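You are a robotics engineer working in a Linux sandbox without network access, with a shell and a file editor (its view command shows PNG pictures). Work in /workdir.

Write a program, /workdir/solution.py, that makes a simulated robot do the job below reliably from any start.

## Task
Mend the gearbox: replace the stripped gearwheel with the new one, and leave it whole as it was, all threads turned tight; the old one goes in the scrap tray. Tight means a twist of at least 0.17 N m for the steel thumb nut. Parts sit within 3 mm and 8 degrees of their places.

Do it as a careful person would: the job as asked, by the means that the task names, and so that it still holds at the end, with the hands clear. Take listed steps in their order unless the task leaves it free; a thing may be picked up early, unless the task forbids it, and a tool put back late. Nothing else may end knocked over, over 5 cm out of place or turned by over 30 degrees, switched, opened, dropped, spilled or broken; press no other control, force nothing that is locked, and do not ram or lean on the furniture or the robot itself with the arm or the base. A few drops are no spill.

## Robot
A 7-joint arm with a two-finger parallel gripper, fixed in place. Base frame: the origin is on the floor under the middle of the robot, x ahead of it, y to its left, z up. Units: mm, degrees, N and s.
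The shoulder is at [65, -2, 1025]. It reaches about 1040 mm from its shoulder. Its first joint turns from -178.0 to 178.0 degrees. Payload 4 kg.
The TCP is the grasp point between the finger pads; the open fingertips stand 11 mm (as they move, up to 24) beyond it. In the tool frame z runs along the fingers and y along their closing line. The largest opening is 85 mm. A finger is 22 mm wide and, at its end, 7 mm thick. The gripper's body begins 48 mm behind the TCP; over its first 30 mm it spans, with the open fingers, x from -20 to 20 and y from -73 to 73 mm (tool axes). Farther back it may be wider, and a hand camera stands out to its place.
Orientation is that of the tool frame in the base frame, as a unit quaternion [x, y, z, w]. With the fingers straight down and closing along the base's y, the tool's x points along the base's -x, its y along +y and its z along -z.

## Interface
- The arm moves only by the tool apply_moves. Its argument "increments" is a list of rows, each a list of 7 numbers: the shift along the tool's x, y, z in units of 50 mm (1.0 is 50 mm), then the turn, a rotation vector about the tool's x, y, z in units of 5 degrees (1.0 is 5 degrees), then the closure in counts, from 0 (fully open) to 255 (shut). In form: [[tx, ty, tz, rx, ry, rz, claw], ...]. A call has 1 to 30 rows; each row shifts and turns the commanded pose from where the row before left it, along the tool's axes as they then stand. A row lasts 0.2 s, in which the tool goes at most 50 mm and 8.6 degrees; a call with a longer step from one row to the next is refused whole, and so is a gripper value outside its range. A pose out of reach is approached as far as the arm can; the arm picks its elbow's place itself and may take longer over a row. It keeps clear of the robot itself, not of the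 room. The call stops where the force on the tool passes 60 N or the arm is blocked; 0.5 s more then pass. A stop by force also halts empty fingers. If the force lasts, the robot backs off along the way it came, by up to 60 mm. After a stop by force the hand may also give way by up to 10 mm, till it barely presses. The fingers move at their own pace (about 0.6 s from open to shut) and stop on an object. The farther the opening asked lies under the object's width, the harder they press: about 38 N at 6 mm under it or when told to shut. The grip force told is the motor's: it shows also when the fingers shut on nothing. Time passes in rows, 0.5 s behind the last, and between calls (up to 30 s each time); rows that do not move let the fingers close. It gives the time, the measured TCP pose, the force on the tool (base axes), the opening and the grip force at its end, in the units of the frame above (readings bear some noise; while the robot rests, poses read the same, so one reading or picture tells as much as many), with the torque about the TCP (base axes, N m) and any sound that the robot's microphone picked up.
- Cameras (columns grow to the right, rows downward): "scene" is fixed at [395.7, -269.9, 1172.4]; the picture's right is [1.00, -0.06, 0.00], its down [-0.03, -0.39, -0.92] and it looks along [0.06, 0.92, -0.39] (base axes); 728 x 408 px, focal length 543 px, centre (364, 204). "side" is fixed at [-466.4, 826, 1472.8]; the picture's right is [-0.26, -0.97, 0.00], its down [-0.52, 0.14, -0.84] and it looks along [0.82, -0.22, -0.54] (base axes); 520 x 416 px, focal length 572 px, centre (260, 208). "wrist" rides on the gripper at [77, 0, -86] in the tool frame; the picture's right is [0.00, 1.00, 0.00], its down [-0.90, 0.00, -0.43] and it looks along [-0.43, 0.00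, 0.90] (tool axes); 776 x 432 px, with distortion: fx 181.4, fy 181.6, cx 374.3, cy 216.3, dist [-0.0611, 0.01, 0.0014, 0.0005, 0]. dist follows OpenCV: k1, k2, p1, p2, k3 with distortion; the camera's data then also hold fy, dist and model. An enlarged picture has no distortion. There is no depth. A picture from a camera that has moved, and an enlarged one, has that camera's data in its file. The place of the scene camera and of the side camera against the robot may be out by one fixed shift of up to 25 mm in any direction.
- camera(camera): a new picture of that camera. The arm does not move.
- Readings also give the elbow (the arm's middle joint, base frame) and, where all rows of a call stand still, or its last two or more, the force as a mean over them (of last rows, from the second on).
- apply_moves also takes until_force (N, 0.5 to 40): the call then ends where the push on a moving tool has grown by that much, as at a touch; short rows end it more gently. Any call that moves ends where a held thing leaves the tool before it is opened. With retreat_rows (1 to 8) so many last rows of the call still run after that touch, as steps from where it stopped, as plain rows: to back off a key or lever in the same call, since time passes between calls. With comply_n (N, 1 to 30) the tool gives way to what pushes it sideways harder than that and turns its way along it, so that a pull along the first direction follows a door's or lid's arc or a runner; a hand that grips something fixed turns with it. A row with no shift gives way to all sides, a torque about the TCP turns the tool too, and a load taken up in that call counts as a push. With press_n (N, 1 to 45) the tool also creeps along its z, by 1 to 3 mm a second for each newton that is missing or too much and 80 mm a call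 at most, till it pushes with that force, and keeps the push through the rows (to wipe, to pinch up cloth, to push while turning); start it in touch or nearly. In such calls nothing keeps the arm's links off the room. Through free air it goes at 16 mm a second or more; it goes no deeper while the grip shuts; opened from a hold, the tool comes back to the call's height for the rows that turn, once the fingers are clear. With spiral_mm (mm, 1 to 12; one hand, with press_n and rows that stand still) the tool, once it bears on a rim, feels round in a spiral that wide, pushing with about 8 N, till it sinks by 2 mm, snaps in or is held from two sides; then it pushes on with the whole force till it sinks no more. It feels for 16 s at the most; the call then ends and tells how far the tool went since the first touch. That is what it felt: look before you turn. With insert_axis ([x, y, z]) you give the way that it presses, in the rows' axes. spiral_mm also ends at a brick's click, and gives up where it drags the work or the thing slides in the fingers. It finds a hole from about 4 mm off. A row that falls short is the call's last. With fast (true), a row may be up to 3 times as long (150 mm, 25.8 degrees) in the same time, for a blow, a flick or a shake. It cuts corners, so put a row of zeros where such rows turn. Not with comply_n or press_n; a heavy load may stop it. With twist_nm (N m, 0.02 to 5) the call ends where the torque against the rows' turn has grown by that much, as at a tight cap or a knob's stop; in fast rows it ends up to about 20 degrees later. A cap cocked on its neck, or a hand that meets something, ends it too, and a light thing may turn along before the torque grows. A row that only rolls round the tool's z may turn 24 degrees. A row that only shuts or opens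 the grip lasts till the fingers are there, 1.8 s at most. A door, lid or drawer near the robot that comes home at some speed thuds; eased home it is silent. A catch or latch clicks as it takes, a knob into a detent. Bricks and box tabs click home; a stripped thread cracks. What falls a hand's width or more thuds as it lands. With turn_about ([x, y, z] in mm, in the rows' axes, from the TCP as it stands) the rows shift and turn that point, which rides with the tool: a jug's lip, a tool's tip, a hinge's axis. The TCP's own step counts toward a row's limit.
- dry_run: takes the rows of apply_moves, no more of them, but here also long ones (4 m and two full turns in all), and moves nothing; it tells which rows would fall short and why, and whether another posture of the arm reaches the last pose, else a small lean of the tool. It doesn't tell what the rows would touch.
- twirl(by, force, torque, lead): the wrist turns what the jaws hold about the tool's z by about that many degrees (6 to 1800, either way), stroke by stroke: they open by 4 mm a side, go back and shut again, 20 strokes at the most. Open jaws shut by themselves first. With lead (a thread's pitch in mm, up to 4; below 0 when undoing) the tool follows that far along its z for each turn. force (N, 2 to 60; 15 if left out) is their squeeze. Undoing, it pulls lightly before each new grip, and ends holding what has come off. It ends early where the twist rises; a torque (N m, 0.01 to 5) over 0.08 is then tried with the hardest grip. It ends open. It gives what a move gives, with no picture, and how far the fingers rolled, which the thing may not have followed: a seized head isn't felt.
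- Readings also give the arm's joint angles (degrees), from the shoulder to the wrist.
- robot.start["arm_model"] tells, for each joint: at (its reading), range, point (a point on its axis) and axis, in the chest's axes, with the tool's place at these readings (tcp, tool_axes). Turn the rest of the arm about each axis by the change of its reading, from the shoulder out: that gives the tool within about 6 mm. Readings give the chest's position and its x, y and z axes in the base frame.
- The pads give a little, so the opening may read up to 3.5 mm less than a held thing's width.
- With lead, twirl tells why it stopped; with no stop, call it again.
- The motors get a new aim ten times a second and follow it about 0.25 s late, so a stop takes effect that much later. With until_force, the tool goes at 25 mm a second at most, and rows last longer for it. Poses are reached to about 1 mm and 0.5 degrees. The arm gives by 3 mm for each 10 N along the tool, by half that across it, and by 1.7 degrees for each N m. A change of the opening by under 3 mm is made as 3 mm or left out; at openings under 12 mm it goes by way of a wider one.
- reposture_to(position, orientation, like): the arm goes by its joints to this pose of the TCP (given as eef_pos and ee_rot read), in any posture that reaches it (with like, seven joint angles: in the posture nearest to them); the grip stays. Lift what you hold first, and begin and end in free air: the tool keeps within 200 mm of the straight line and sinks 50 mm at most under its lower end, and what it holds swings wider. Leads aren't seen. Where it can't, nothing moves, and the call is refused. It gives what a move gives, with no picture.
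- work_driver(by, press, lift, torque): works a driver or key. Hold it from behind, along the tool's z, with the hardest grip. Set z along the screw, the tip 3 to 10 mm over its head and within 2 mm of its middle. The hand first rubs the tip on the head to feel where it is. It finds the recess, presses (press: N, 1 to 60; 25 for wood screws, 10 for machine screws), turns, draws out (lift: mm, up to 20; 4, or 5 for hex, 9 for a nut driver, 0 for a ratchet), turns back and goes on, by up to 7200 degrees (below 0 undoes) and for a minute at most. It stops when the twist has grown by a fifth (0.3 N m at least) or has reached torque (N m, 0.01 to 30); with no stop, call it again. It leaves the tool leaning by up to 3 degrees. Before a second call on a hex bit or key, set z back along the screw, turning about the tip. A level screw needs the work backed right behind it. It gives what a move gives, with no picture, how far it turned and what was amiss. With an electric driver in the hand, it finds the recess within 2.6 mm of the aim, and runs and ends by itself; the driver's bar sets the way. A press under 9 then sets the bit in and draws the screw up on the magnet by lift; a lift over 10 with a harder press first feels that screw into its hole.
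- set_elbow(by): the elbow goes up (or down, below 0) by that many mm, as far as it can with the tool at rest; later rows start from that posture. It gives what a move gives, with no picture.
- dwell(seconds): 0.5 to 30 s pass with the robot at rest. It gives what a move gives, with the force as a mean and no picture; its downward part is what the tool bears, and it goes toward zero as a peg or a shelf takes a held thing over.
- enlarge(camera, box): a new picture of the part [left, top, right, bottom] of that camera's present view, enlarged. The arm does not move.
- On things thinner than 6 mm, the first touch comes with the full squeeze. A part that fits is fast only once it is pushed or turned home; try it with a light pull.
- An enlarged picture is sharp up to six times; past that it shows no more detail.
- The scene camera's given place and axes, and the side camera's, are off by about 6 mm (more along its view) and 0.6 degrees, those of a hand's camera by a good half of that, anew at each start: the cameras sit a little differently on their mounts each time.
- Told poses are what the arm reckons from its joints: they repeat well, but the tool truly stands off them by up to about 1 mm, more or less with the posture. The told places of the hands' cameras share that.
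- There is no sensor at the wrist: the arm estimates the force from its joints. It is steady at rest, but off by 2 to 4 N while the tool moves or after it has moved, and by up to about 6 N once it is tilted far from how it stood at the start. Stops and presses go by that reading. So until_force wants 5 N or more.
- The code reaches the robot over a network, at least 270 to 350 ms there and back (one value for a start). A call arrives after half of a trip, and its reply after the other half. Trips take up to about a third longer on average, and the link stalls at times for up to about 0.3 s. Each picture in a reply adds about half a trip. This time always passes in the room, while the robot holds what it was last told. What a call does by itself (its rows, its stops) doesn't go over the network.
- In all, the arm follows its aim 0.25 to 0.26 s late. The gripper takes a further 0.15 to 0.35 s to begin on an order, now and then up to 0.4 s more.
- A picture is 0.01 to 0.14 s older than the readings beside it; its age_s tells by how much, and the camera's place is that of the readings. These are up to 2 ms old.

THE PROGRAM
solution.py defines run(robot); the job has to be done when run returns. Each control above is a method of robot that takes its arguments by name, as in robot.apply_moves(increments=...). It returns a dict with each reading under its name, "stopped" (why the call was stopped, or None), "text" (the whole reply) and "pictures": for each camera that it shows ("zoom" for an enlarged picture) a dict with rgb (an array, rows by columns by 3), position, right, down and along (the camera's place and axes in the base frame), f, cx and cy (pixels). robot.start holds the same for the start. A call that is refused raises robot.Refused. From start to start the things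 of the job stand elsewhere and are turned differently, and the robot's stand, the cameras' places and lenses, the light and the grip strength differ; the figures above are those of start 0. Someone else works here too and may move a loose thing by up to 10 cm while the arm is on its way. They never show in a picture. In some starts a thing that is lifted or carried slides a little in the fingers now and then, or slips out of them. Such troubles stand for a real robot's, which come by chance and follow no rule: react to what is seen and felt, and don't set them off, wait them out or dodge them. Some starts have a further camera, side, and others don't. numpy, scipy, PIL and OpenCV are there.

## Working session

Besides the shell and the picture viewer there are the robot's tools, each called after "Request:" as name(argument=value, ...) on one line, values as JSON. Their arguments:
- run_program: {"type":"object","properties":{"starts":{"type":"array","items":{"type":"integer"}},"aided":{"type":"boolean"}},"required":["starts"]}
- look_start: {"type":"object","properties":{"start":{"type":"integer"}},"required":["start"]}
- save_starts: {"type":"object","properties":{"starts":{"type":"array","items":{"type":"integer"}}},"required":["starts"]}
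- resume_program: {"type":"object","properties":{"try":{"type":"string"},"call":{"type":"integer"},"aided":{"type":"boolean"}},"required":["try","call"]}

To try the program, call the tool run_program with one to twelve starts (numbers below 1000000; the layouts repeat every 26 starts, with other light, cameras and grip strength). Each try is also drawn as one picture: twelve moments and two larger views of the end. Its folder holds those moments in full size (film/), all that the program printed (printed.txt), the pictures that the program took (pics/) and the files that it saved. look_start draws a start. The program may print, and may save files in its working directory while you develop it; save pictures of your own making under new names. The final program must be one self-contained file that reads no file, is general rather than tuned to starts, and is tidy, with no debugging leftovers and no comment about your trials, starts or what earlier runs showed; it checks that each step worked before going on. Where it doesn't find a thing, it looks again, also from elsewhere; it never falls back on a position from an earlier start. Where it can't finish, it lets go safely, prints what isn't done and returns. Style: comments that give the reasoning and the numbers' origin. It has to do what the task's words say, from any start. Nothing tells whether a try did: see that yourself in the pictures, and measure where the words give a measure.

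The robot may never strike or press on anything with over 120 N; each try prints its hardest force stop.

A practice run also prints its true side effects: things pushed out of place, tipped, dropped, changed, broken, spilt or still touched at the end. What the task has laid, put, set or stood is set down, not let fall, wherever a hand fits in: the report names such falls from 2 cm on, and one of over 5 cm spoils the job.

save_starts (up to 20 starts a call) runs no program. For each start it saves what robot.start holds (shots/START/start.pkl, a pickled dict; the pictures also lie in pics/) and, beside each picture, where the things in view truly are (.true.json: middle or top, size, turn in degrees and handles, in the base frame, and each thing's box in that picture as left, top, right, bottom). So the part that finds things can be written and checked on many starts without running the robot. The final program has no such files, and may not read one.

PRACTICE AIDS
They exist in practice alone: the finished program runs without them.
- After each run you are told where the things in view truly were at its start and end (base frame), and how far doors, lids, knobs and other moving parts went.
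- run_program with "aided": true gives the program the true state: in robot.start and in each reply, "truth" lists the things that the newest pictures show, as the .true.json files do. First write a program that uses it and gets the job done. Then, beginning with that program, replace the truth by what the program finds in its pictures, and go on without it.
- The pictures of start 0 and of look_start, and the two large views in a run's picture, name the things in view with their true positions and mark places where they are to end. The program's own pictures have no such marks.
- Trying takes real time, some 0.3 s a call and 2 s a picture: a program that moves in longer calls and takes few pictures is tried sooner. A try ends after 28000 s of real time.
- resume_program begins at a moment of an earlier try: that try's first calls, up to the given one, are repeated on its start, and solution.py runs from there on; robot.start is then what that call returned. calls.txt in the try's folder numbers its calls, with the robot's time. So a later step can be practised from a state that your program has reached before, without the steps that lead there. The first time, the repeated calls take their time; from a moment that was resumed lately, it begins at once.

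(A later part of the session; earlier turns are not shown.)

```bash
cd /workdir && sed -n 1,420p src/e_job.py
```

```text
# ----------------------------------------------------------------------------- the job

SEEN, SURE = 0.6, 0.75    # a thing that is there shows 0.75 to 0.98 of its edges, a wrong pose mostly under 0.5
CLEARANCE = 12.0          # over the tallest thing, when going sideways
CAUGHT = 3.0              # whatever can catch a part stops it 6 mm or more over its seat
PITCH = 1.0               # of the M6 studs
THREAD = 6.5              # how far a nut rises before it is surely off its thread
STROKE = 300.0            # a whole number of the nut's flats, and within the last joint's range
TIGHT = 0.17 + 0.11       # the task's twist, and nearly three times the scatter of its measurement


class Part:
    """A loose thing. seat: its place in the gearbox's frame; entry: the height there of the top of
    what it slides onto; width: between the fingers; tips: how far the fingertips stay over its
    foot; sides: the camera's headings in its frame at which the fingers meet it squarely."""

    def __init__(self, name, shape, seat=(0, 0, 0), entry=0.0, width=0.0, tips=0.0, sides=range(0, 360, 15)):
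        self.name, self.shape, self.seat, self.entry = name, shape, pose(seat), entry
        self.width, self.tips, self.sides = width, tips, sides
        self.body = [(shape, np.eye(4))]
        self.hull = shape.hull()
        self.pose = None
        self.mounted = False
        self.tight = False
        self.driver, self.ratio = None, 0.0       # the part that turns it, and by how much

    def outline(self, T, margin):
        """The corners of a box around it at pose T."""
        low, high = self.hull.min(0) - [margin, margin, 0], self.hull.max(0) + [margin, margin, 0]
        return apply(T, [[x, y, z] for x in (low[0], high[0]) for y in (low[1], high[1]) for z in (low[2], high[2])])

    def turns(self, reach=180.0):
        """Turns to try, up to `reach` either way. A step moves the rim by 2 mm at most, and a
        tooth by 1 mm, which is how close a tooth's edges lie."""
        reach = min(reach, self.shape.period / 2)
        step = min(np.degrees(2.0 / norm(self.hull[:, :2]).max()), 1.8)
        return np.linspace(-reach, reach, 2 * int(np.ceil(reach / step)) + 1)


class Repair:
    def __init__(self, robot):
        self.robot, self.arm = robot, Arm(robot)
        self.base = Part("gearbox", base_shape())
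        self.pinion = Part("drive pinion", pinion_shape(), (-SHAFTS, 0, 12))
        self.old, self.new = (Part(name, gearwheel_shape(missing), (0, 0, 12), 51, 28.5, 11, range(0, 360, 36))
                              for name, missing in (("stripped gearwheel", range(16, 20)), ("new gearwheel", ())))
        self.output = Part("output gear", output_shape(), (SHAFTS, 0, 22), 47, 16, 13)
        self.spacer = Part("spacer", spacer_shape(), (0, 0, 33), 51, 16, 2)
        self.bridge = Part("bridge", bridge_shape(), (0, 0, 44), 58, 38, 1.5, (0, 180))
        self.nuts = [Part(f"thumb nut at the {end} end", nut_shape(), (x, 0, 49), 58, 23.2, 3, range(15, 360, 30))
                     for end, x in (("crank", -STUDS), ("output", STUDS))]
        self.crank = Part("crank wheel", crank_shape(), (-SHAFTS, 0, 52), 64, 46, 13)
        self.tray = Part("scrap tray", tray_shape())
        for part, driver, ratio in ((self.new, self.pinion, -10 / 24), (self.output, self.new, -10 / 24),
                                    (self.crank, self.pinion, 1.0)):
            part.driver, part.ratio = driver, ratio
        self.covers = [self.crank, *self.nuts, self.bridge, self.spacer, self.output]   # as they come off
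        self.parts = [self.base, self.pinion, self.old, *self.covers, self.new, self.tray]
        for part in self.parts[:-2]:
            part.mounted = True
        self.table = None                         # the height of the bench
        self.bench = None                         # the last overview and its clutter
        self.held, self.grip = None, None         # the part in the fingers, and its pose in the tool's frame

    # ------------------------------------------------------------------------- what is where

    def known(self, but=()):
        return [part for part in self.parts if part.pose is not None and part is not self.held and part not in but]

    def things(self, but=()):
        """Shapes and poses of all that is known, the held part included."""
        held = [(self.held.shape, self.arm.tool @ self.grip)] if self.held and self.held not in but else []
        return [(part.shape, part.pose) for part in self.known(but)] + held

    def assembly(self):
        return [part for part in self.parts if part.mounted]

    def gearbox(self):
        """The base and all that is on it, as one body."""
        return [(part.shape, part.seat if part.pose is None else inv(self.base.pose) @ part.pose)
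                for part in self.assembly()]

    def move_gearbox(self, T):
        for part, (_, inner) in zip(self.assembly(), self.gearbox()):
            part.pose = T @ inner

    def seat_of(self, part):
        """Where the part goes, turned to suit the one that drives it."""
        turn = part.ratio * wrap(yaw_of(inv(self.base.pose) @ part.driver.pose), 180) if part.driver else 0.0
        return self.base.pose @ part.seat @ pose(yaw=turn)

    def side_for(self, part):
        """The fingers have room across the gearbox, and the camera sees most when over its middle."""
        return yaw_of(self.base.pose) + (0 if part.seat[0, 3] < 0 else 180)

    def hand_for(self, part, place, grip):
        """The tool's pose that puts a part at a place, as near to side_for as its symmetry allows."""
        off, period = wrap(self.side_for(part) - yaw_of(place @ inv(grip))), part.shape.period
        return place @ pose(yaw=round(off / period) * period if period else off) @ inv(grip)

    # ------------------------------------------------------------------------- getting about

    def safe_height(self, T):
        """The TCP's height at which the hand, turned like T, and its load pass over everything."""
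        lowest = np.array([[0, 0, fingertip(0)]])
        if self.held:
            lowest = np.vstack([lowest, apply(self.grip, self.held.hull)])
        tallest = max(apply(part.pose, part.hull)[:, 2].max() for part in self.known())
        return tallest + CLEARANCE + T[2, 3] - apply(T, lowest)[:, 2].min()

    def climb(self):
        short = self.safe_height(self.arm.aim) - self.arm.aim[2, 3]
        if short > 2:
            self.arm.rise(short, 15.0)

    def travel(self, target):
        """Goes to the safe height over a pose, or to the pose if that is higher."""
        self.climb()
        self.arm.move(self.arm.within_reach(at_height(target, max(target[2, 3], self.safe_height(target)))), 30.0)

    def lookout(self, point):
        """A pose from which the hand camera sees 650 by 400 mm of bench around a point on it."""
        side = self.arm.azimuth(point)
        if self.base.pose is not None:
            side -= wrap(side - yaw_of(self.base.pose) - 90, 180)
        return self.arm.within_reach(hand_pose(point - 90 * heading(side) + 260 * UP, side))

    def look_around(self, point, radius):
        return self.arm.look(point + np.c_[ring(radius, 12), np.zeros(12)])

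    # ------------------------------------------------------------------------- finding things

    def find_gearbox(self):
        """Rays of two cameras say roughly where the blue bridge is; a look from above settles it."""
        arm = self.arm
        sightings = [s for picture in self.robot.start["pictures"].values() for s in bridge_sightings(picture)]
        first, tried = arm.aim, []
        for swing in (0, 25, -25, 50, -50):
            if swing:
                arm.move(turned(first, swing * UP, arm.shoulder))
                for camera in ("wrist", "scene"):
                    sightings += bridge_sightings(self.robot.camera(camera=camera)["pictures"][camera])
            for place in [p for p in crossings(sightings) if all(norm(p - q) > 30 for q in tried)][:2]:
                tried.append(place)
                above = self.lookout(place - 30 * UP)
                arm.move(arm.within_reach(at_height(above, max(above[2, 3], first[2, 3] - 80))))
                fit = self.spot_gearbox(self.look_around(place, 170), place[2] - 49 + np.arange(-60, 61, 12))
                if fit.score > SEEN:
                    self.table = fit.pose[2, 3]
                    return self.move_gearbox(fit.pose)
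        raise Unfinished("the gearbox was not found")

    def spot_gearbox(self, view, levels):
        """The gearbox anywhere in a picture from above, standing at one of these heights."""
        body, best = self.gearbox(), Fit(None, 0.0, 0)
        for pixels in patches(colour_mask(view.rgb, BLUE), 61)[:2]:
            guesses = []
            for level in levels:
                flat = view.on_level(pixels, level + 49)[:, :2].astype(np.float32)
                middle, (a, b), angle = cv2.minAreaRect(flat)
                guesses += [pose((*middle, level), angle + 90 * (a < b) + turn) for turn in (-3, 0, 3, 177, 180, 183)]
            fit = search(view, body, guesses, 50, [8, 8, 12, 0, 0, 3], keep=6)
            fit = refine(view, body, fit.pose, [3, 3, 5, 0, 0, 1])
            best = max(best, fit, key=lambda f: f.score)
        return best

    def calibrate(self):
        """Feels the bench's height, then finds how the hand camera sits on its mount."""
        arm = self.arm
        self.survey()
        arm.jaws(25)
        probe = self.free_spot(self.spacer, inv(hand_pose(fingertip(25) * UP, 0)))
        self.travel(probe)
        arm.lower(shifted(probe, 22 * UP))
        if not arm.feel_down(probe[2, 3] - 20):
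            raise Unfinished("the bench is not where the gearbox seems to stand")
        arm.rise(2.5)
        arm.rise(-5, 0.5, until_force=5)
        self.look_around(probe[:3, 3], 20)        # a picture tells the tool's height best
        self.table = arm.tool[2, 3] - fingertip(25)
        self.move_gearbox(at_height(self.base.pose, self.table))
        self.climb()
        arm.opening = 85
        for _ in range(3):
            middle, body = self.base.pose[:3, 3], self.gearbox()
            out = arm.azimuth(middle)
            stands = [(-10, 0, roll) for roll in (-150, -75, 0, 75, 150)] + [(-77, 70, 30), (-77, -70, -30)]
            views, fits = [], []
            for ahead, left, roll in stands:
                self.travel(hand_pose(apply(pose(middle, out), [ahead, left, 0]), out + roll))
                view = arm.look(self.base.outline(self.base.pose, 15))
                guesses = [shifted(self.base.pose, z * UP) for z in (-8, -4, 0, 4, 8)]
                fit = search(view, body, guesses, 16, [5, 5, 5, 1, 1, 3], keep=2)
                fit = refine(view, body, fit.pose, [5, 5, 5, 1, 1, 3], reach=1.0)
                if fit.score > SEEN:
                    views.append(view)
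                    fits.append(fit)
            if len(views) >= 6:
                correction, T, error = solve_mount(views, body, fits, self.table)
                if error < 0.35:
                    arm.correction = correction
                    return self.move_gearbox(T)
            self.sight_gearbox()
        raise Unfinished("the pictures of the gearbox do not agree")

    def survey(self, point=None):
        """An overview of the bench, by default of the gearbox and the room in front of it."""
        if point is None:
            point = self.base.pose[:3, 3] - 40 * heading(yaw_of(self.lookout(self.base.pose[:3, 3])))
        self.travel(self.lookout(point))
        view = self.look_around(point, 230)
        self.bench = view, clutter(view, self.table)

    def sight_gearbox(self):
        """Finds the gearbox anew from where the hand is, as every touch may have nudged it. Tells
        how far it has moved."""
        body, others = self.gearbox(), self.things(but=self.assembly())
        last = at_height(self.base.pose, self.table)
        for span, turns in ((4, (-1.5, 0, 1.5)), (30, range(-16, 17, 2)), (110, range(-45, 46, 3))):
            view = self.arm.look(self.base.outline(last, span + 4))
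            fit = search(view, body, [last @ pose(yaw=t) for t in turns], span, [3, 3, 0.5, 0, 0, 2], others, keep=3)
            fit = refine(view, body, fit.pose, [1, 1, 0.3, 0, 0, 1], others, 0.8)
            if fit.score > SEEN and fit.count > 200:
                self.move_gearbox(fit.pose)
                return gap(last, fit.pose)
        raise Mishap("the gearbox is not where it was")

    def sight_on_shaft(self, part):
        """Looks for a part on its seat, else anywhere along its shaft, and measures its pose."""
        seat, others = self.base.pose @ part.seat, self.things(but=[part])
        near, top = pose(seat[:3, 3], yaw_of(part.pose)), max(part.entry - part.seat[2, 3], 0)
        view = self.arm.look(np.vstack([part.outline(shifted(near, z * UP), 4) for z in (0, top)]))
        for heights in ([0], np.arange(0, top + 2, 2)):
            guesses = [near @ pose(z * UP, turn) for z in heights for turn in part.turns(1 if part is self.bridge else 30)]
            fit = search(view, part.body, guesses, 0, [0.3, 0.3, 1.5, 0, 0, 3], others, keep=8)
            if fit.score > SURE:
                break
        if fit.pose[2, 3] - seat[2, 3] < CAUGHT:  # one picture confounds height and place, so use the known height
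            fit = refine(view, part.body, at_height(fit.pose, seat[2, 3]), [1, 1, 0, 0, 0, 1], others, 1.0)
        if fit.score > SEEN and norm(fit.pose[:2, 3] - seat[:2, 3]) < 2:
            part.pose = fit.pose
            return True
        return False

    def sight_loose(self, part, near):
        """Looks for a part that stands on its foot within 12 mm of a pose, turned any way."""
        view = self.arm.look(part.outline(near, 16))
        others, slack = self.things(but=[part]), [3, 3, 0, 0, 0, 4]
        fit = search(view, part.body, [near @ pose(yaw=turn) for turn in part.turns()], 12, slack, others, keep=8)
        if part in (self.new, self.old):          # one tooth on, only the small wheel tells the difference
            fit = max((refine(view, part.body, fit.pose @ pose(yaw=turn), slack, others, 0.6)
                       for turn in range(0, int(part.shape.period), 15)), key=lambda f: f.score)
        if fit.score > SEEN:
            part.pose = fit.pose
        return fit.score > SEEN

    def hover(self, part, T):
        self.travel(hand_pose(T[:3, 3], self.side_for(part)))

    def clutter_without(self, parts):
        """The last overview's clutter, less these parts and the slivers that they leave."""
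        view, covered = self.bench
        covered = covered.astype(np.uint8)
        for part in parts:
            hull = view.project(apply(part.pose, np.vstack([part.hull, part.hull * [1, 1, 0]])))
            cv2.fillConvexPoly(covered, cv2.convexHull(hull.astype(np.int32)), 0)
        return cv2.morphologyEx(covered, cv2.MORPH_OPEN, np.ones((9, 9), np.uint8)).astype(bool)

    def candidates(self, part):
        """Poses in the last overview at which something like the part stands, the likeliest first."""
        view, covered = self.bench[0], self.clutter_without(self.known(but=[part]))
        length, fits = np.ptp(part.hull[:, 0]), []
        for pixels in patches(covered, 1):
            flat = view.on_level(pixels, self.table + part.hull[:, 2].mean())[:, :2].astype(np.float32)
            middle, sides, _ = cv2.minAreaRect(flat)
            if 0.6 * length < max(sides) < 1.5 * length + 30:
                guesses = [pose((*middle, self.table), turn) for turn in np.arange(0, part.shape.period or 1, 4)]
                fits.append(search(view, part.body, guesses, 25, [3, 3, 0, 0, 0, 4], self.things(but=[part])))
        return [fit.pose for fit in sorted(fits, key=lambda f: -f.score)[:3] if fit.score > 0.4]

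    def find_nearby(self, part):
        """Looks for a part from right above its last known place."""
        self.hover(part, part.pose)
        if norm((self.base.pose @ part.seat - part.pose)[:2, 3]) > 6:
            return self.sight_loose(part, part.pose)
        part.mounted = False
        inner = inv(self.base.pose) @ part.pose
        moved = self.sight_gearbox()
        part.pose = self.base.pose @ inner
        if moved > 8:
            return self.find_nearby(part)
        part.mounted = self.sight_on_shaft(part)
        return part.mounted

    def find(self, part):
        """Finds a part where it was last, or else anywhere on the bench, and ends above it."""
        if part.pose is not None and self.find_nearby(part):
            return
        middle = self.base.pose[:3, 3] - 40 * heading(yaw_of(self.lookout(self.base.pose[:3, 3])))
        for along in (0, 220, -220):
            self.survey(middle + along * self.base.pose[:3, 0])
            for guess in self.candidates(part):
                self.hover(part, guess)
                if self.sight_loose(part, guess):
                    return
        raise Unfinished(f"the {part.name} was not found")

    def free_spot(self, part, grip):
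        """The tool's pose that sets the part on bare bench on the near side of the gearbox, as
        close to its seat as there is room for it and for the opened fingers."""
        view, covered = self.bench
        box = at_height(self.base.pose, self.table)
        line = np.arange(-320, 321, 2.0)
        cells = np.dstack([*np.meshgrid(line, line), np.zeros((len(line),) * 2)])
        pixels = view.project(apply(box, cells))
        bare = (view.inside(pixels) & (view.sample(covered.astype(np.uint8), pixels) == 0)).astype(np.uint8)
        for other in self.known():
            flat = apply(inv(box) @ other.pose, other.hull)[:, :2]
            cv2.fillConvexPoly(bare, cv2.convexHull(((flat - line[0]) / 2).astype(np.int32)), 0)
        hand = self.hand_for(part, box, grip)
        fingers = np.c_[oblong(-12, 12, -part.width / 2 - 26, part.width / 2 + 26), np.full(4, 12)]
        footprint = np.zeros((131, 131), np.uint8)
        for points in (fingers, apply(grip, part.hull)):
            flat = apply(inv(box) @ hand, points)[:, :2]
            cv2.fillConvexPoly(footprint, cv2.convexHull((flat / 2 + 65).astype(np.int32)), 1)
        footprint = cv2.dilate(footprint, np.ones((9, 9), np.uint8))               # 8 mm to spare
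        spots = cells[cv2.erode(bare, footprint, borderValue=0) > 0]
        spots = spots[spots[:, 1] * apply(inv(box), self.arm.shoulder)[1] >= 0]
        for spot in spots[np.argsort(norm(spots - part.seat[:3, 3]))]:
            T = shifted(hand, box[:3, :3] @ spot)
            if self.serves(T):
                return T
        raise Unfinished(f"there is no room on the bench for the {part.name}")

    # ------------------------------------------------------------------------- taking and setting down

    def in_the_way(self, part, T):
        """How many points of other things the opened hand would meet on its way down to a pose."""
        around = np.vstack([apply(inv(T) @ other.pose, other.hull) for other in self.known(but=[part])])
        return hand_shape(part.width + 12).hides(around, apply(inv(T), T[:3, 3] - 1e5 * UP)).sum()

    def serves(self, T):
        """Whether the arm reaches a pose and can lift a part clear from there."""
        return self.arm.reaches(at_height(T, self.safe_height(T) + 15))

    def grasp_pose(self, part):
        """Of the ways to take a part, one with room for the fingers that suits its seat."""
        arm, seat, options = self.arm, self.base.pose @ part.seat, []
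        tips = apply(part.pose, part.tips * UP)
        for side in part.sides:
            upright = hand_pose(tips + fingertip(part.width) * UP, yaw_of(part.pose) + side)
            outward = upright[:3, 1] * np.sign(np.cos(np.radians(arm.wind(upright))))
            for lean in range(0, 31, 3):          # leaning about the closing line keeps the pads upright
                T = shifted(turned(upright, lean * outward, tips), 11 * np.sin(np.radians(lean)) * UP)
                if self.serves(T) and abs(arm.wind(T)) < 165:
                    askew = wrap(yaw_of(self.hand_for(part, seat, inv(T) @ part.pose)) - self.side_for(part))
                    options.append((20 * self.in_the_way(part, T) + 10 * lean + abs(askew)
                                    + 0.05 * abs(arm.wind(T) - arm.wind(arm.aim)), T))
                    break
        if not options:
            raise Unfinished(f"the {part.name} is out of reach")
        return min(options, key=lambda option: option[0])[1]

    def reach_for(self, part, T):
        self.climb()
        self.arm.opening = part.width + 12
        self.travel(T)
        self.arm.lower(T)

    def pick(self, part):
        arm, mounted = self.arm, part.mounted
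        if part in self.nuts and mounted:
            self.unscrew(part)
        else:
            self.reach_for(part, self.grasp_pose(part))
            arm.grasp(part.width)
        # Its height is known as long as it stands, so one picture fixes the rest.
        view = arm.look(part.outline(part.pose, 4))
        fit = search(view, part.body, [part.pose @ pose(yaw=turn) for turn in part.turns(3.5)], 2.5,
                     [2, 2, 0, 0, 0, 3], self.things(but=[part]))
        if fit.score < SEEN:
            raise Mishap("it is not between the fingers as it should be")
        self.held, self.grip, part.mounted = part, inv(arm.tool) @ fit.pose, False
        self.bench = self.bench[0], self.clutter_without([part])
        start = arm.aim
        if (mounted and self.takes_along()) or arm.rise(self.safe_height(start) - arm.aim[2, 3], 5.0, until_force=12):
            arm.feel_down(start[2, 3] + 0.5)
            self.release()
            raise Mishap("it does not come off by itself")

    def takes_along(self):
        """Lifts the held part by 7 mm and tells whether anything next to it rose too. The gearbox
        is too light for that to show as a force."""
        arm, before, place = self.arm, self.arm.tool, self.held.pose[:3, 3]
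        arm.rise(7, 2.5)
        view = arm.look(self.held.outline(self.held.pose, 30))
        lift = (arm.tool - before)[:3, 3]
        for other in self.assembly():
            others = self.things(but=[other])
            stayed = refine(view, other.body, other.pose, [0.3, 0.3, 0, 0, 0, 1], others, 1.0)
            rose = refine(view, other.body, shifted(other.pose, lift), [0.3, 0.3, 0.3, 1, 1, 1], others, 1.2)
            height = apply(rose.pose @ inv(other.pose), place)[2] - place[2]
            if rose.count > 40 and height > 3 and rose.score > max(stayed.score + 0.15, SEEN):
                return True
        return False

    def check_grip(self):
        """Measures the held part's pose anew, as it may have slid, swung or spun between the pads."""
        part, tool = self.held, self.arm.tool
        view = self.arm.look(np.vstack([part.outline(shifted(tool @ self.grip, -z * UP), 5) for z in (0, 8)]))
        tool = self.arm.tool
        T, axes = tool @ self.grip, tool[:3, :3]
        fit = refine(view, part.body, T, [0.3, 0.3, 0, 0, 0, 0.5], reach=0.6, axes=axes)
        pinch = apply(tool, [0, 0, fingertip(part.width) - 4])
        for swings in ([0], [-16, -10, -5, 5, 10, 16]):
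            if fit.score < SURE:
                guesses = [turned(shifted(T, -sunk * UP), swing * axes[:, 1], pinch) @ pose(yaw=spin)
                           for sunk in (0, 2, 4, 6, 9) for swing in swings for spin in part.turns(12)]
                slid = search(view, part.body, guesses, 6, [2, 0.5, 2, 0, 3, 2], keep=10, axes=axes)
                fit = slid if slid.score > fit.score + 0.05 else fit
```

```bash
cd /workdir && sed -n 420,640p src/e_job.py; cat src/z_dev.py; cat build.sh edit.py
```

```text
                fit = slid if slid.score > fit.score + 0.05 else fit
        if fit.score < SEEN:
            raise Mishap("it hangs askew in the fingers")
        self.grip = inv(tool) @ fit.pose

    def release(self):
        part, self.held = self.held, None
        part.pose = self.arm.tool @ self.grip
        self.arm.jaws(part.width + 12)

    def set_down(self, target):
        """Lowers the held part till it stands, with the tool near `target`, and lets go."""
        self.travel(target)
        self.arm.lower(shifted(target, 10 * UP))
        if not self.arm.feel_down(target[2, 3] - 14):
            raise Mishap("there is nothing under it")
        self.release()

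    def park(self, part):
        self.set_down(self.free_spot(part, self.grip))
        part.pose = pose((*part.pose[:2, 3], self.table), yaw_of(part.pose))

    def scrap(self, part):
        """Sets the part into the tray, 10 mm short of its middle; to reach a far tray the hand leans."""
        self.find(self.tray)
        out = self.arm.azimuth(self.tray.pose[:3, 3])
        floor = apply(self.tray.pose, 4 * UP) - 10 * heading(out)
        level = shifted(self.arm.aim, floor - (self.arm.aim @ self.grip)[:3, 3])
        for lean in range(0, 31, 2):
            T = turned(level, lean * heading(out - 90), floor)
            T = shifted(T, (floor[2] - apply(T @ self.grip, part.hull)[:, 2].min()) * UP)
            if self.serves(T):
                self.set_down(T)
                part.pose = pose(floor, yaw_of(part.pose))
                return
        raise Unfinished("the scrap tray is out of reach")

    def mount(self, part):
        """Slides the held part onto its shaft; the depth at which it stops tells how that went."""
        arm = self.arm
        enough = THREAD + 1.2 if part in self.nuts else CAUGHT
        aside = 55 if part in (self.bridge, self.crank) else 0   # from right above, these hide their seats
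        for _ in range(4):
            home = self.hand_for(part, self.seat_of(part), self.grip)
            self.travel(shifted(home, -aside * heading(arm.azimuth(home[:3, 3]))))
            self.check_grip()
            if self.sight_gearbox() > 8:
                continue
            if part.driver:
                self.sight_on_shaft(part.driver)
            home = self.hand_for(part, self.seat_of(part), self.grip)
            if self.in_the_way(part, home) or tilt_of(home) < 165 or not self.serves(home):
                raise Mishap("this grip does not suit its seat")
            self.travel(home)
            arm.lower(shifted(home, (part.entry - part.seat[2, 3] + 3) * UP))
            arm.feel_down(home[2, 3] - 4)
            for radius in (1.2, 1.6, 2.0):
                if arm.tool[2, 3] - home[2, 3] > enough:
                    arm.rub(radius, 3 * radius if part.driver else 0.2)
                    arm.feel_down(home[2, 3] - 4)
            if arm.tool[2, 3] - home[2, 3] < enough:
                break
        else:
            raise Mishap("it does not go onto its shaft")
        if part in self.nuts:
            return self.screw_down(part)
        wound = yaw_of(inv(self.base.pose) @ self.seat_of(part))
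        if part is self.crank and abs(wound) > 8:                # meshing has turned the gears: back as they stood
            arm.move(turned(shifted(arm.aim, UP), -wound * UP, self.seat_of(part)[:3, 3]))
        self.release()

    # ------------------------------------------------------------------------- threads

    def wind_back(self, nut, wind):
        """Lets go of a nut and turns the wrist by whole flats to about `wind`. The hand follows
        the nut along its thread by as much as the last stroke has moved it."""
        back = 30 * round((wind - self.arm.wind(self.arm.aim)) / 30)
        self.arm.jaws(nut.width + 8)
        self.arm.rise(-PITCH * back / 360)
        self.arm.roll(back)

    def unscrew(self, nut):
        """Turns a nut off its thread and ends holding it. Within a stroke the arm's give takes up the lead."""
        arm, lead = self.arm, PITCH * STROKE / 360
        side = arm.azimuth(nut.pose[:3, 3]) - STROKE / 2
        side -= wrap(side - yaw_of(nut.pose) - 15, 30)           # square on two flats
        self.reach_for(nut, hand_pose(apply(nut.pose, (nut.tips + fingertip(nut.width) + lead / 2) * UP), side))
        nut.tight = False
        while True:
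            arm.grasp(nut.width)
            arm.roll(STROKE)
            nut.pose = shifted(nut.pose, lead * UP)
            if nut.pose[2, 3] - self.seat_of(nut)[2, 3] > THREAD:
                return
            self.wind_back(nut, -STROKE / 2)

    def screw_down(self, nut):
        """Runs the held nut down from the start of its thread, the last turn slowly, and tightens it."""
        arm, brisk = self.arm, 360 * (THREAD - 1.3) / PITCH
        self.held, nut.pose = None, arm.tool @ self.grip         # from here on it must not be lifted
        arm.rise(-1.2)                                           # about 4 N, for the thread to take
        for _ in range(12):
            room = 30 * round((arm.wind(arm.aim) + STROKE / 2) / 30)
            quick = float(np.clip(brisk, 0, room))
            brisk -= room
            snug = (quick and arm.roll(-quick, twist_nm=0.4)) or (room > quick and arm.roll(quick - room, 4.0, twist_nm=0.3))
            self.wind_back(nut, STROKE / 2)
            if snug and self.tighten(nut):
                nut.tight = True
                return arm.jaws(nut.width + 12)
            arm.grasp(nut.width)
        raise Mishap("it does not come tight")

    def tighten(self, nut):
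        """Grips a snug nut and turns it on till the twist is surely reached; tells whether it was.

        The torque reading has a bias, and scatters by 0.08 N m from move to move. So the mean of
        six steps is compared with that of like steps made with open fingers."""
        idle = np.mean([self.arm.nudge() for _ in range(15)][2:])
        self.arm.grasp(nut.width)
        twists = []
        while len(twists) < 30:                   # the twist grows by about 0.01 N m a degree
            twists.append(self.arm.nudge() - idle)
            if sum(twists[-6:]) / 6 > TIGHT:
                return True
        return False

    # ------------------------------------------------------------------------- the steps

    def recover(self):
        """Leaves the hand empty after a mishap. A part still held is set down first."""
        arm, part = self.arm, self.held
        if part and arm.least_width:
            try:
                return self.park(part)
            except (Mishap, Unfinished):
                if arm.least_width:
                    arm.feel_down(self.table)
        if part:
            self.release()
            part.pose = pose((*part.pose[:2, 3], self.table), yaw_of(part.pose))
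        else:
            arm.jaws(max(arm.opening, arm.width + 12))

    def shift(self, part, put, arrived):
        """Takes a part and puts it somewhere, till a look shows that it has arrived."""
        for _ in range(10):
            try:
                self.find(part)
                if arrived(part):
                    return
                self.pick(part)
                put(part)
            except Mishap as mishap:
                print(f"{part.name}: {mishap}; trying again")
                self.recover()
        raise Unfinished(f"the {part.name} could not be put in its place")

    def on_bench(self, part):
        return not part.mounted

    def in_tray(self, part):
        if part.mounted:
            return False
        self.find(self.tray)
        return (np.abs(apply(inv(self.tray.pose) @ part.pose, part.hull)[:, :2]) < [63, 53]).all()

    def seated(self, part):
        return (part.mounted and part.pose[2, 3] - self.seat_of(part)[2, 3] < CAUGHT
                and (part.tight or part not in self.nuts))

    def prepare(self):
        self.find_gearbox()
        self.calibrate()
        self.find(self.tray)
        self.find(self.new)

    def take_off(self, part):
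        self.survey()
        self.shift(part, self.park, self.on_bench)

    def steps(self):
        """The job as a list of (words, action)."""
        discard = partial(self.shift, self.old, self.scrap, self.in_tray)
        return [("find the gearbox, the tray and the new gearwheel", self.prepare),
                *((f"take off the {part.name}", partial(self.take_off, part)) for part in self.covers),
                ("lay the stripped gearwheel in the tray", discard),
                *((f"fit the {part.name}", partial(self.shift, part, self.mount, self.seated))
                  for part in [self.new, *self.covers[::-1]]),
                ("see that the stripped gearwheel is still in the tray", discard)]

    def stand_clear(self):
        self.recover()
        if self.table is not None:
            self.climb()
            self.arm.move(self.arm.within_reach(at_height(self.arm.aim, self.table + 260)))


def run(robot):
    job = Repair(robot)
    steps = job.steps()
    troubles = (Mishap, Unfinished, robot.Refused)
    try:
        while steps:
            steps[0][1]()
            steps.pop(0)
        print("The gearbox is mended.")
    except troubles as trouble:
        print(f"Stopped: {trouble}. Not done: {'; '.join(words for words, _ in steps)}.")
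    try:
        job.stand_clear()
    except troubles as trouble:
        print(f"The hand may not be clear: {trouble}.")


# ============================================================ DEV TAIL (not in the final program)
import time, pickle, traceback, sys, functools
np.set_printoptions(precision=2, suppress=True, linewidth=200)
_LOG = open('log.txt', 'w'); _T0 = time.time(); _D = dict(n=0, calls=0, depth=0, job=None, meta=[], truth={}, t=0)
def log(*a): print('  ' * _D['depth'] + ' '.join(str(x) for x in a), file=_LOG, flush=True)
def _p(T):
    j = _D['job']
    if T is None: return 'None'
    s = f'{T[:3,3]} y{yaw_of(T):.2f} t{tilt_of(T):.1f}'
    if j is not None and j.base.pose is not None:
        B = inv(j.base.pose) @ T; s += f' box{B[:3,3]} y{yaw_of(B):.1f}'
    return s
def _s(x):
    if isinstance(x, Part): return x.name
    if isinstance(x, np.ndarray) and x.shape == (4, 4): return _p(x)
    if isinstance(x, list): return f"{len(x)} items"
    if callable(x): return getattr(x, '__name__', '?')
    return str(x)[:60]
class _Robot:
    def __init__(s, r): s.r = r; s.start = r.start; s.Refused = r.Refused
    def __getattr__(s, name):
        def f(**kw):
            L = getattr(s.r, name)(**kw); _D['calls'] += 1
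            if name == 'apply_moves':
                rows = np.array(kw['increments']); tot = rows.sum(0); _D['t'] = L['t']
                log(f"#{_D['calls']} t{L['t']} n{len(rows)} d{tot[:3]*50} r{tot[5]*5:.1f}", {k: v for k, v in kw.items() if k != 'increments'} or '', 'pos', L['eef_pos'], 'F', L['contact_force'], 'Tz', L['ft_torque'][2], 'w', L['gripper_width'], L['gripper_force'], 'j7', L['joint angles'][6], L['text'].split('1.0]]')[-1].strip().replace('\n', ' ')[:230])
            elif 'pictures' in L:
                _D['n'] += 1; j = _D['job']
                for k, pic in L['pictures'].items():
                    cv2.imwrite(f"v{_D['calls']:04d}.jpg", pic['rgb'][:, :, ::-1], [1, 97, cv2.IMWRITE_JPEG_SAMPLING_FACTOR, cv2.IMWRITE_JPEG_SAMPLING_FACTOR_444])
                    _D['meta'].append(dict(call=_D['calls'], pic={a: b for a, b in pic.items() if a != 'rgb'}, tool=View(pic).told @ inv(CAMERA_MOUNT), w=j.arm.width, corr=j.arm.correction, truth=L.get('truth'), state=_state(j)))
                log(f"#{_D['calls']} picture")
                for i, t in enumerate(L.get('truth') or []):
                    if 'centre' in t and 'yaw' in t and 'tilt' in t:
                        key = (t['name'], tuple(t['centre']), t['yaw'], t['tilt'])
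                        if key not in _D['truth']: log('      TRUE', *key, t.get('foot_top_z'))
                        _D['truth'][key] = 1
            return L
        return f
def _state(j):
    return dict(table=j.table, held=j.held and j.held.name, grip=j.grip, parts={p.name: (p.pose, p.mounted) for p in j.parts})
def _trace(cls, name):
    fn = getattr(cls, name)
    @functools.wraps(fn)
    def g(self, *a, **k):
        log(f'> {name}', *[_s(x) for x in a], f'[rt {time.time()-_T0:.0f}]'); _D['depth'] += 1
        try: r = fn(self, *a, **k)
        except Exception as e:
            if not getattr(e, '_told', 0): log('!!', type(e).__name__, e); e._told = 1
            raise
        finally: _D['depth'] -= 1
        if name == 'ease_onto': log('< eased', self.tool[:3, 3] - a[0][:3, 3], turn_of(self.tool @ inv(a[0])))
        elif name in ('pick', 'check_grip') and self.grip is not None: log('< grip', self.grip[:3, 3], 'axis', self.grip[:3, 2] * 57.3, 'yaw', round(yaw_of(self.grip), 2))
        elif name == 'calibrate': log('< cal', self.arm.correction[:3, 3], turn_of(self.arm.correction), 'table', self.table, _p(self.base.pose))
        elif r is not None: log('<', name, _s(r))
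        return r
    setattr(cls, name, g)
for _n in 'find_gearbox calibrate survey sight_gearbox sight_on_shaft sight_loose candidates find free_spot grasp_pose pick check_grip release set_down park scrap mount unscrew screw_down shift tighten recover takes_along stand_clear'.split():
    if hasattr(Repair, _n): _trace(Repair, _n)
_trace(Arm, 'rub')
def _fitlog(fn):
    def g(*a, **k):
        inner = _D.get('in'); _D['in'] = 1; t = time.process_time()
        try: f = fn(*a, **k)
        finally: _D['in'] = inner
        if not inner: log(f'= {fn.__name__} {f.score:.2f} n{f.count}', _p(f.pose), f'cpu{time.process_time()-t:.1f}')
        return f
    return g
search = _fitlog(search); refine = _fitlog(refine)
_init = Repair.__init__
def _init2(self, robot): _init(self, robot); _D['job'] = self
Repair.__init__ = _init2
_run = run
def run(robot):
    try: _run(_Robot(robot))
    except Exception: log(traceback.format_exc()); print(traceback.format_exc()[-300:])
    finally: pickle.dump(_D['meta'], open('meta.pkl', 'wb'))
#!/bin/bash
# build.sh [dev [extra files]] -> solution.py
cd /workdir
if [ "$1" = dev ]; then shift; cat src/[a-y]_*.py "$@" src/z_dev.py > solution.py; else cat src/[a-y]_*.py > solution.py; fi
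python3 -m py_compile solution.py && wc -l solution.py
def sub(path, old, new, n=1):
    s = open(path).read()
    assert s.count(old) >= 1, (path, old[:70])
    assert n is None or s.count(old) == n, (path, old[:70], s.count(old))
    open(path, 'w').write(s.replace(old, new))
def between(path, a, b, new):
    s = open(path).read(); i = s.index(a); j = s.index(b, i) if b else len(s)
    open(path, 'w').write(s[:i] + new + s[j:])
H,S,V,A,J,Z = ['src/'+f+'.py' for f in 'a_head b_shapes c_vision d_arm e_job z_dev'.split()]
```

```bash
cd /workdir; cat x_probe.py; ls runs | tail -30; cat off.py; cat lg.sh; cat tight.py
```

```text
# experiment: go on tightening after the job
def _probe(self):
    arm, nut = self.arm, self.nuts[1]
    self.find(nut)
    side = arm.azimuth(nut.pose[:3, 3]) + 150; side -= wrap(side - yaw_of(nut.pose) - 15, 30)
    self.reach_for(nut, hand_pose(apply(nut.pose, 27 * UP), side))
    idle = np.mean([arm.nudge() for _ in range(15)][2:]); arm.grasp(nut.width); o = []; b = yaw_of(self.base.pose)
    for _ in range(6):
        m = np.mean([arm.nudge() for _ in range(6)]) - idle; self.sight_gearbox()
        o.append(f"{m:.2f}/{yaw_of(self.base.pose) - b:.1f}")
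        if abs(yaw_of(self.base.pose) - b) > 4: break
    log('PROBE', *o)
_steps = Repair.steps
Repair.steps = lambda self: _steps(self) + [('probe', partial(_probe, self))]
010_start6
010_start7
010_start8
010_start9
011_start0
011_start19
011_start5
012_start0
012_start15
012_start19
012_start22
012_start3
012_start5
012_start6
012_start9
013_start5
014_start6
015_start6
016_start1
016_start10
016_start11
016_start12
016_start13
016_start14
016_start19
016_start2
016_start4
016_start6
016_start7
016_start8
import glob,pickle,time,sys
for f in sorted(glob.glob('/workdir/src/[a-y]_*.py')): exec(compile(open(f).read(),f,'exec'))
np.set_printoptions(precision=2,suppress=True,linewidth=180)
class R: start=pickle.load(open('/workdir/shots/0/start.pkl','rb'))
def metas(run): return {m['call']:m for m in pickle.load(open(f'/workdir/runs/{run}/meta.pkl','rb'))}
def restore(run,call):
    m=metas(run)[call]; j=Repair(R); st=m['state']; j.table=st['table']; j.grip=st['grip']
    for p in j.parts:
        p.pose,p.mounted=st['parts'][p.name]
        if p.name==st['held']: j.held=p
    pic=dict(m['pic'],rgb=cv2.imread(f'/workdir/runs/{run}/v{call:04d}.jpg')[:,:,::-1])
    v=View(pic,m['corr']); v.blockers=[(hand_shape(m['w']),m['tool'])]
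    j.arm.correction=m['corr']; j.arm.aim=m['tool']
    j.arm.reading=dict(eef_pos=m['tool'][:3,3],ee_rot=Rotation.from_matrix(m['tool'][:3,:3]).as_quat(),gripper_width=m['w'])
    try: j.arm.tool=m['tool']
    except AttributeError: pass
    j.arm.look=lambda pts: v
    return j,v,m
def draw(v,b,T,others=(),k=1,im=None):
    if im is None: im=cv2.resize(v.rgb[:,:,::-1],None,fx=k,fy=k,interpolation=cv2.INTER_CUBIC)
    p,t=visible_edges(v,b,T,others); w=apply(T,p)
    if len(w)==0: return im
    fine=max(.3/v.pixel_size(w.mean(0)),1.2)
    _,off,found=match_edges(v,w,t@T[:3,:3].T,fine)
    for q,ok in zip(v.project(w),found&(abs(off)<fine)):
        cv2.circle(im,tuple(int(x) for x in np.round(((q+.5)*k-.5)*16)),16,(0,255,0) if ok else (255,0,255),-1,cv2.LINE_AA,4)
    return im
#!/bin/bash
# lg.sh RUNDIR FROM TO : compact log between call numbers
awk -v a=$2 -v b=$3 '{ if (match($0,/^ *#[0-9]+/)) { n=$1; sub("#","",n); n+=0 } if (n>=a && n<=b) print }' runs/$1/log.txt | grep -v -E "^ *#[0-9]+ picture|^ *File|^ *~|^ *\^|Traceback" | sed -E 's/^ +//; s/ +/ /g; s/\[rt [0-9]+\]//; s/cpu[0-9.]+//; s/\[[-0-9. ]+\] y[-0-9.]+ (t[0-9.]+ box)/\1/; s/the force on the tool changed by as much as was asked.*/force/; s/\{.until_force.: ([0-9]+)\}/uf\1/' | cut -c1-${4:-260}
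import sys,re,glob,numpy as np
for d in sys.argv[1:]:
    L=open(f'runs/{d}/log.txt').read().split('\n'); k=0
    for i,l in enumerate(L):
        if l.strip().startswith('> screw_down'): k=0
        if l.strip().startswith('> tighten'):
            k+=1
            if k>2: continue
            ind=len(l)-len(l.lstrip()); T=[];W=[];G=[]
            for m in L[i+1:]:
                if len(m)-len(m.lstrip())<=ind: break
                g=re.search(r'#(\d+) t.* r(-?[\d.]+) .*Tz (\S+) w (\S+) (\S+)',m)
                if g and abs(float(g[2]))>1: T.append(float(g[3]));W.append(float(g[4]));G.append(float(g[5]))
            idle=np.mean(T[2:15])
            print(d[4:],k,f'grip{G[15]:.0f} idle{idle:.2f}+-{np.std(T[2:15]):.2f}',' '.join(f'{100*(t-idle):.0f}' for t in T[15:]),'| w',' '.join(f'{w}' for w in W[15::4]))
```

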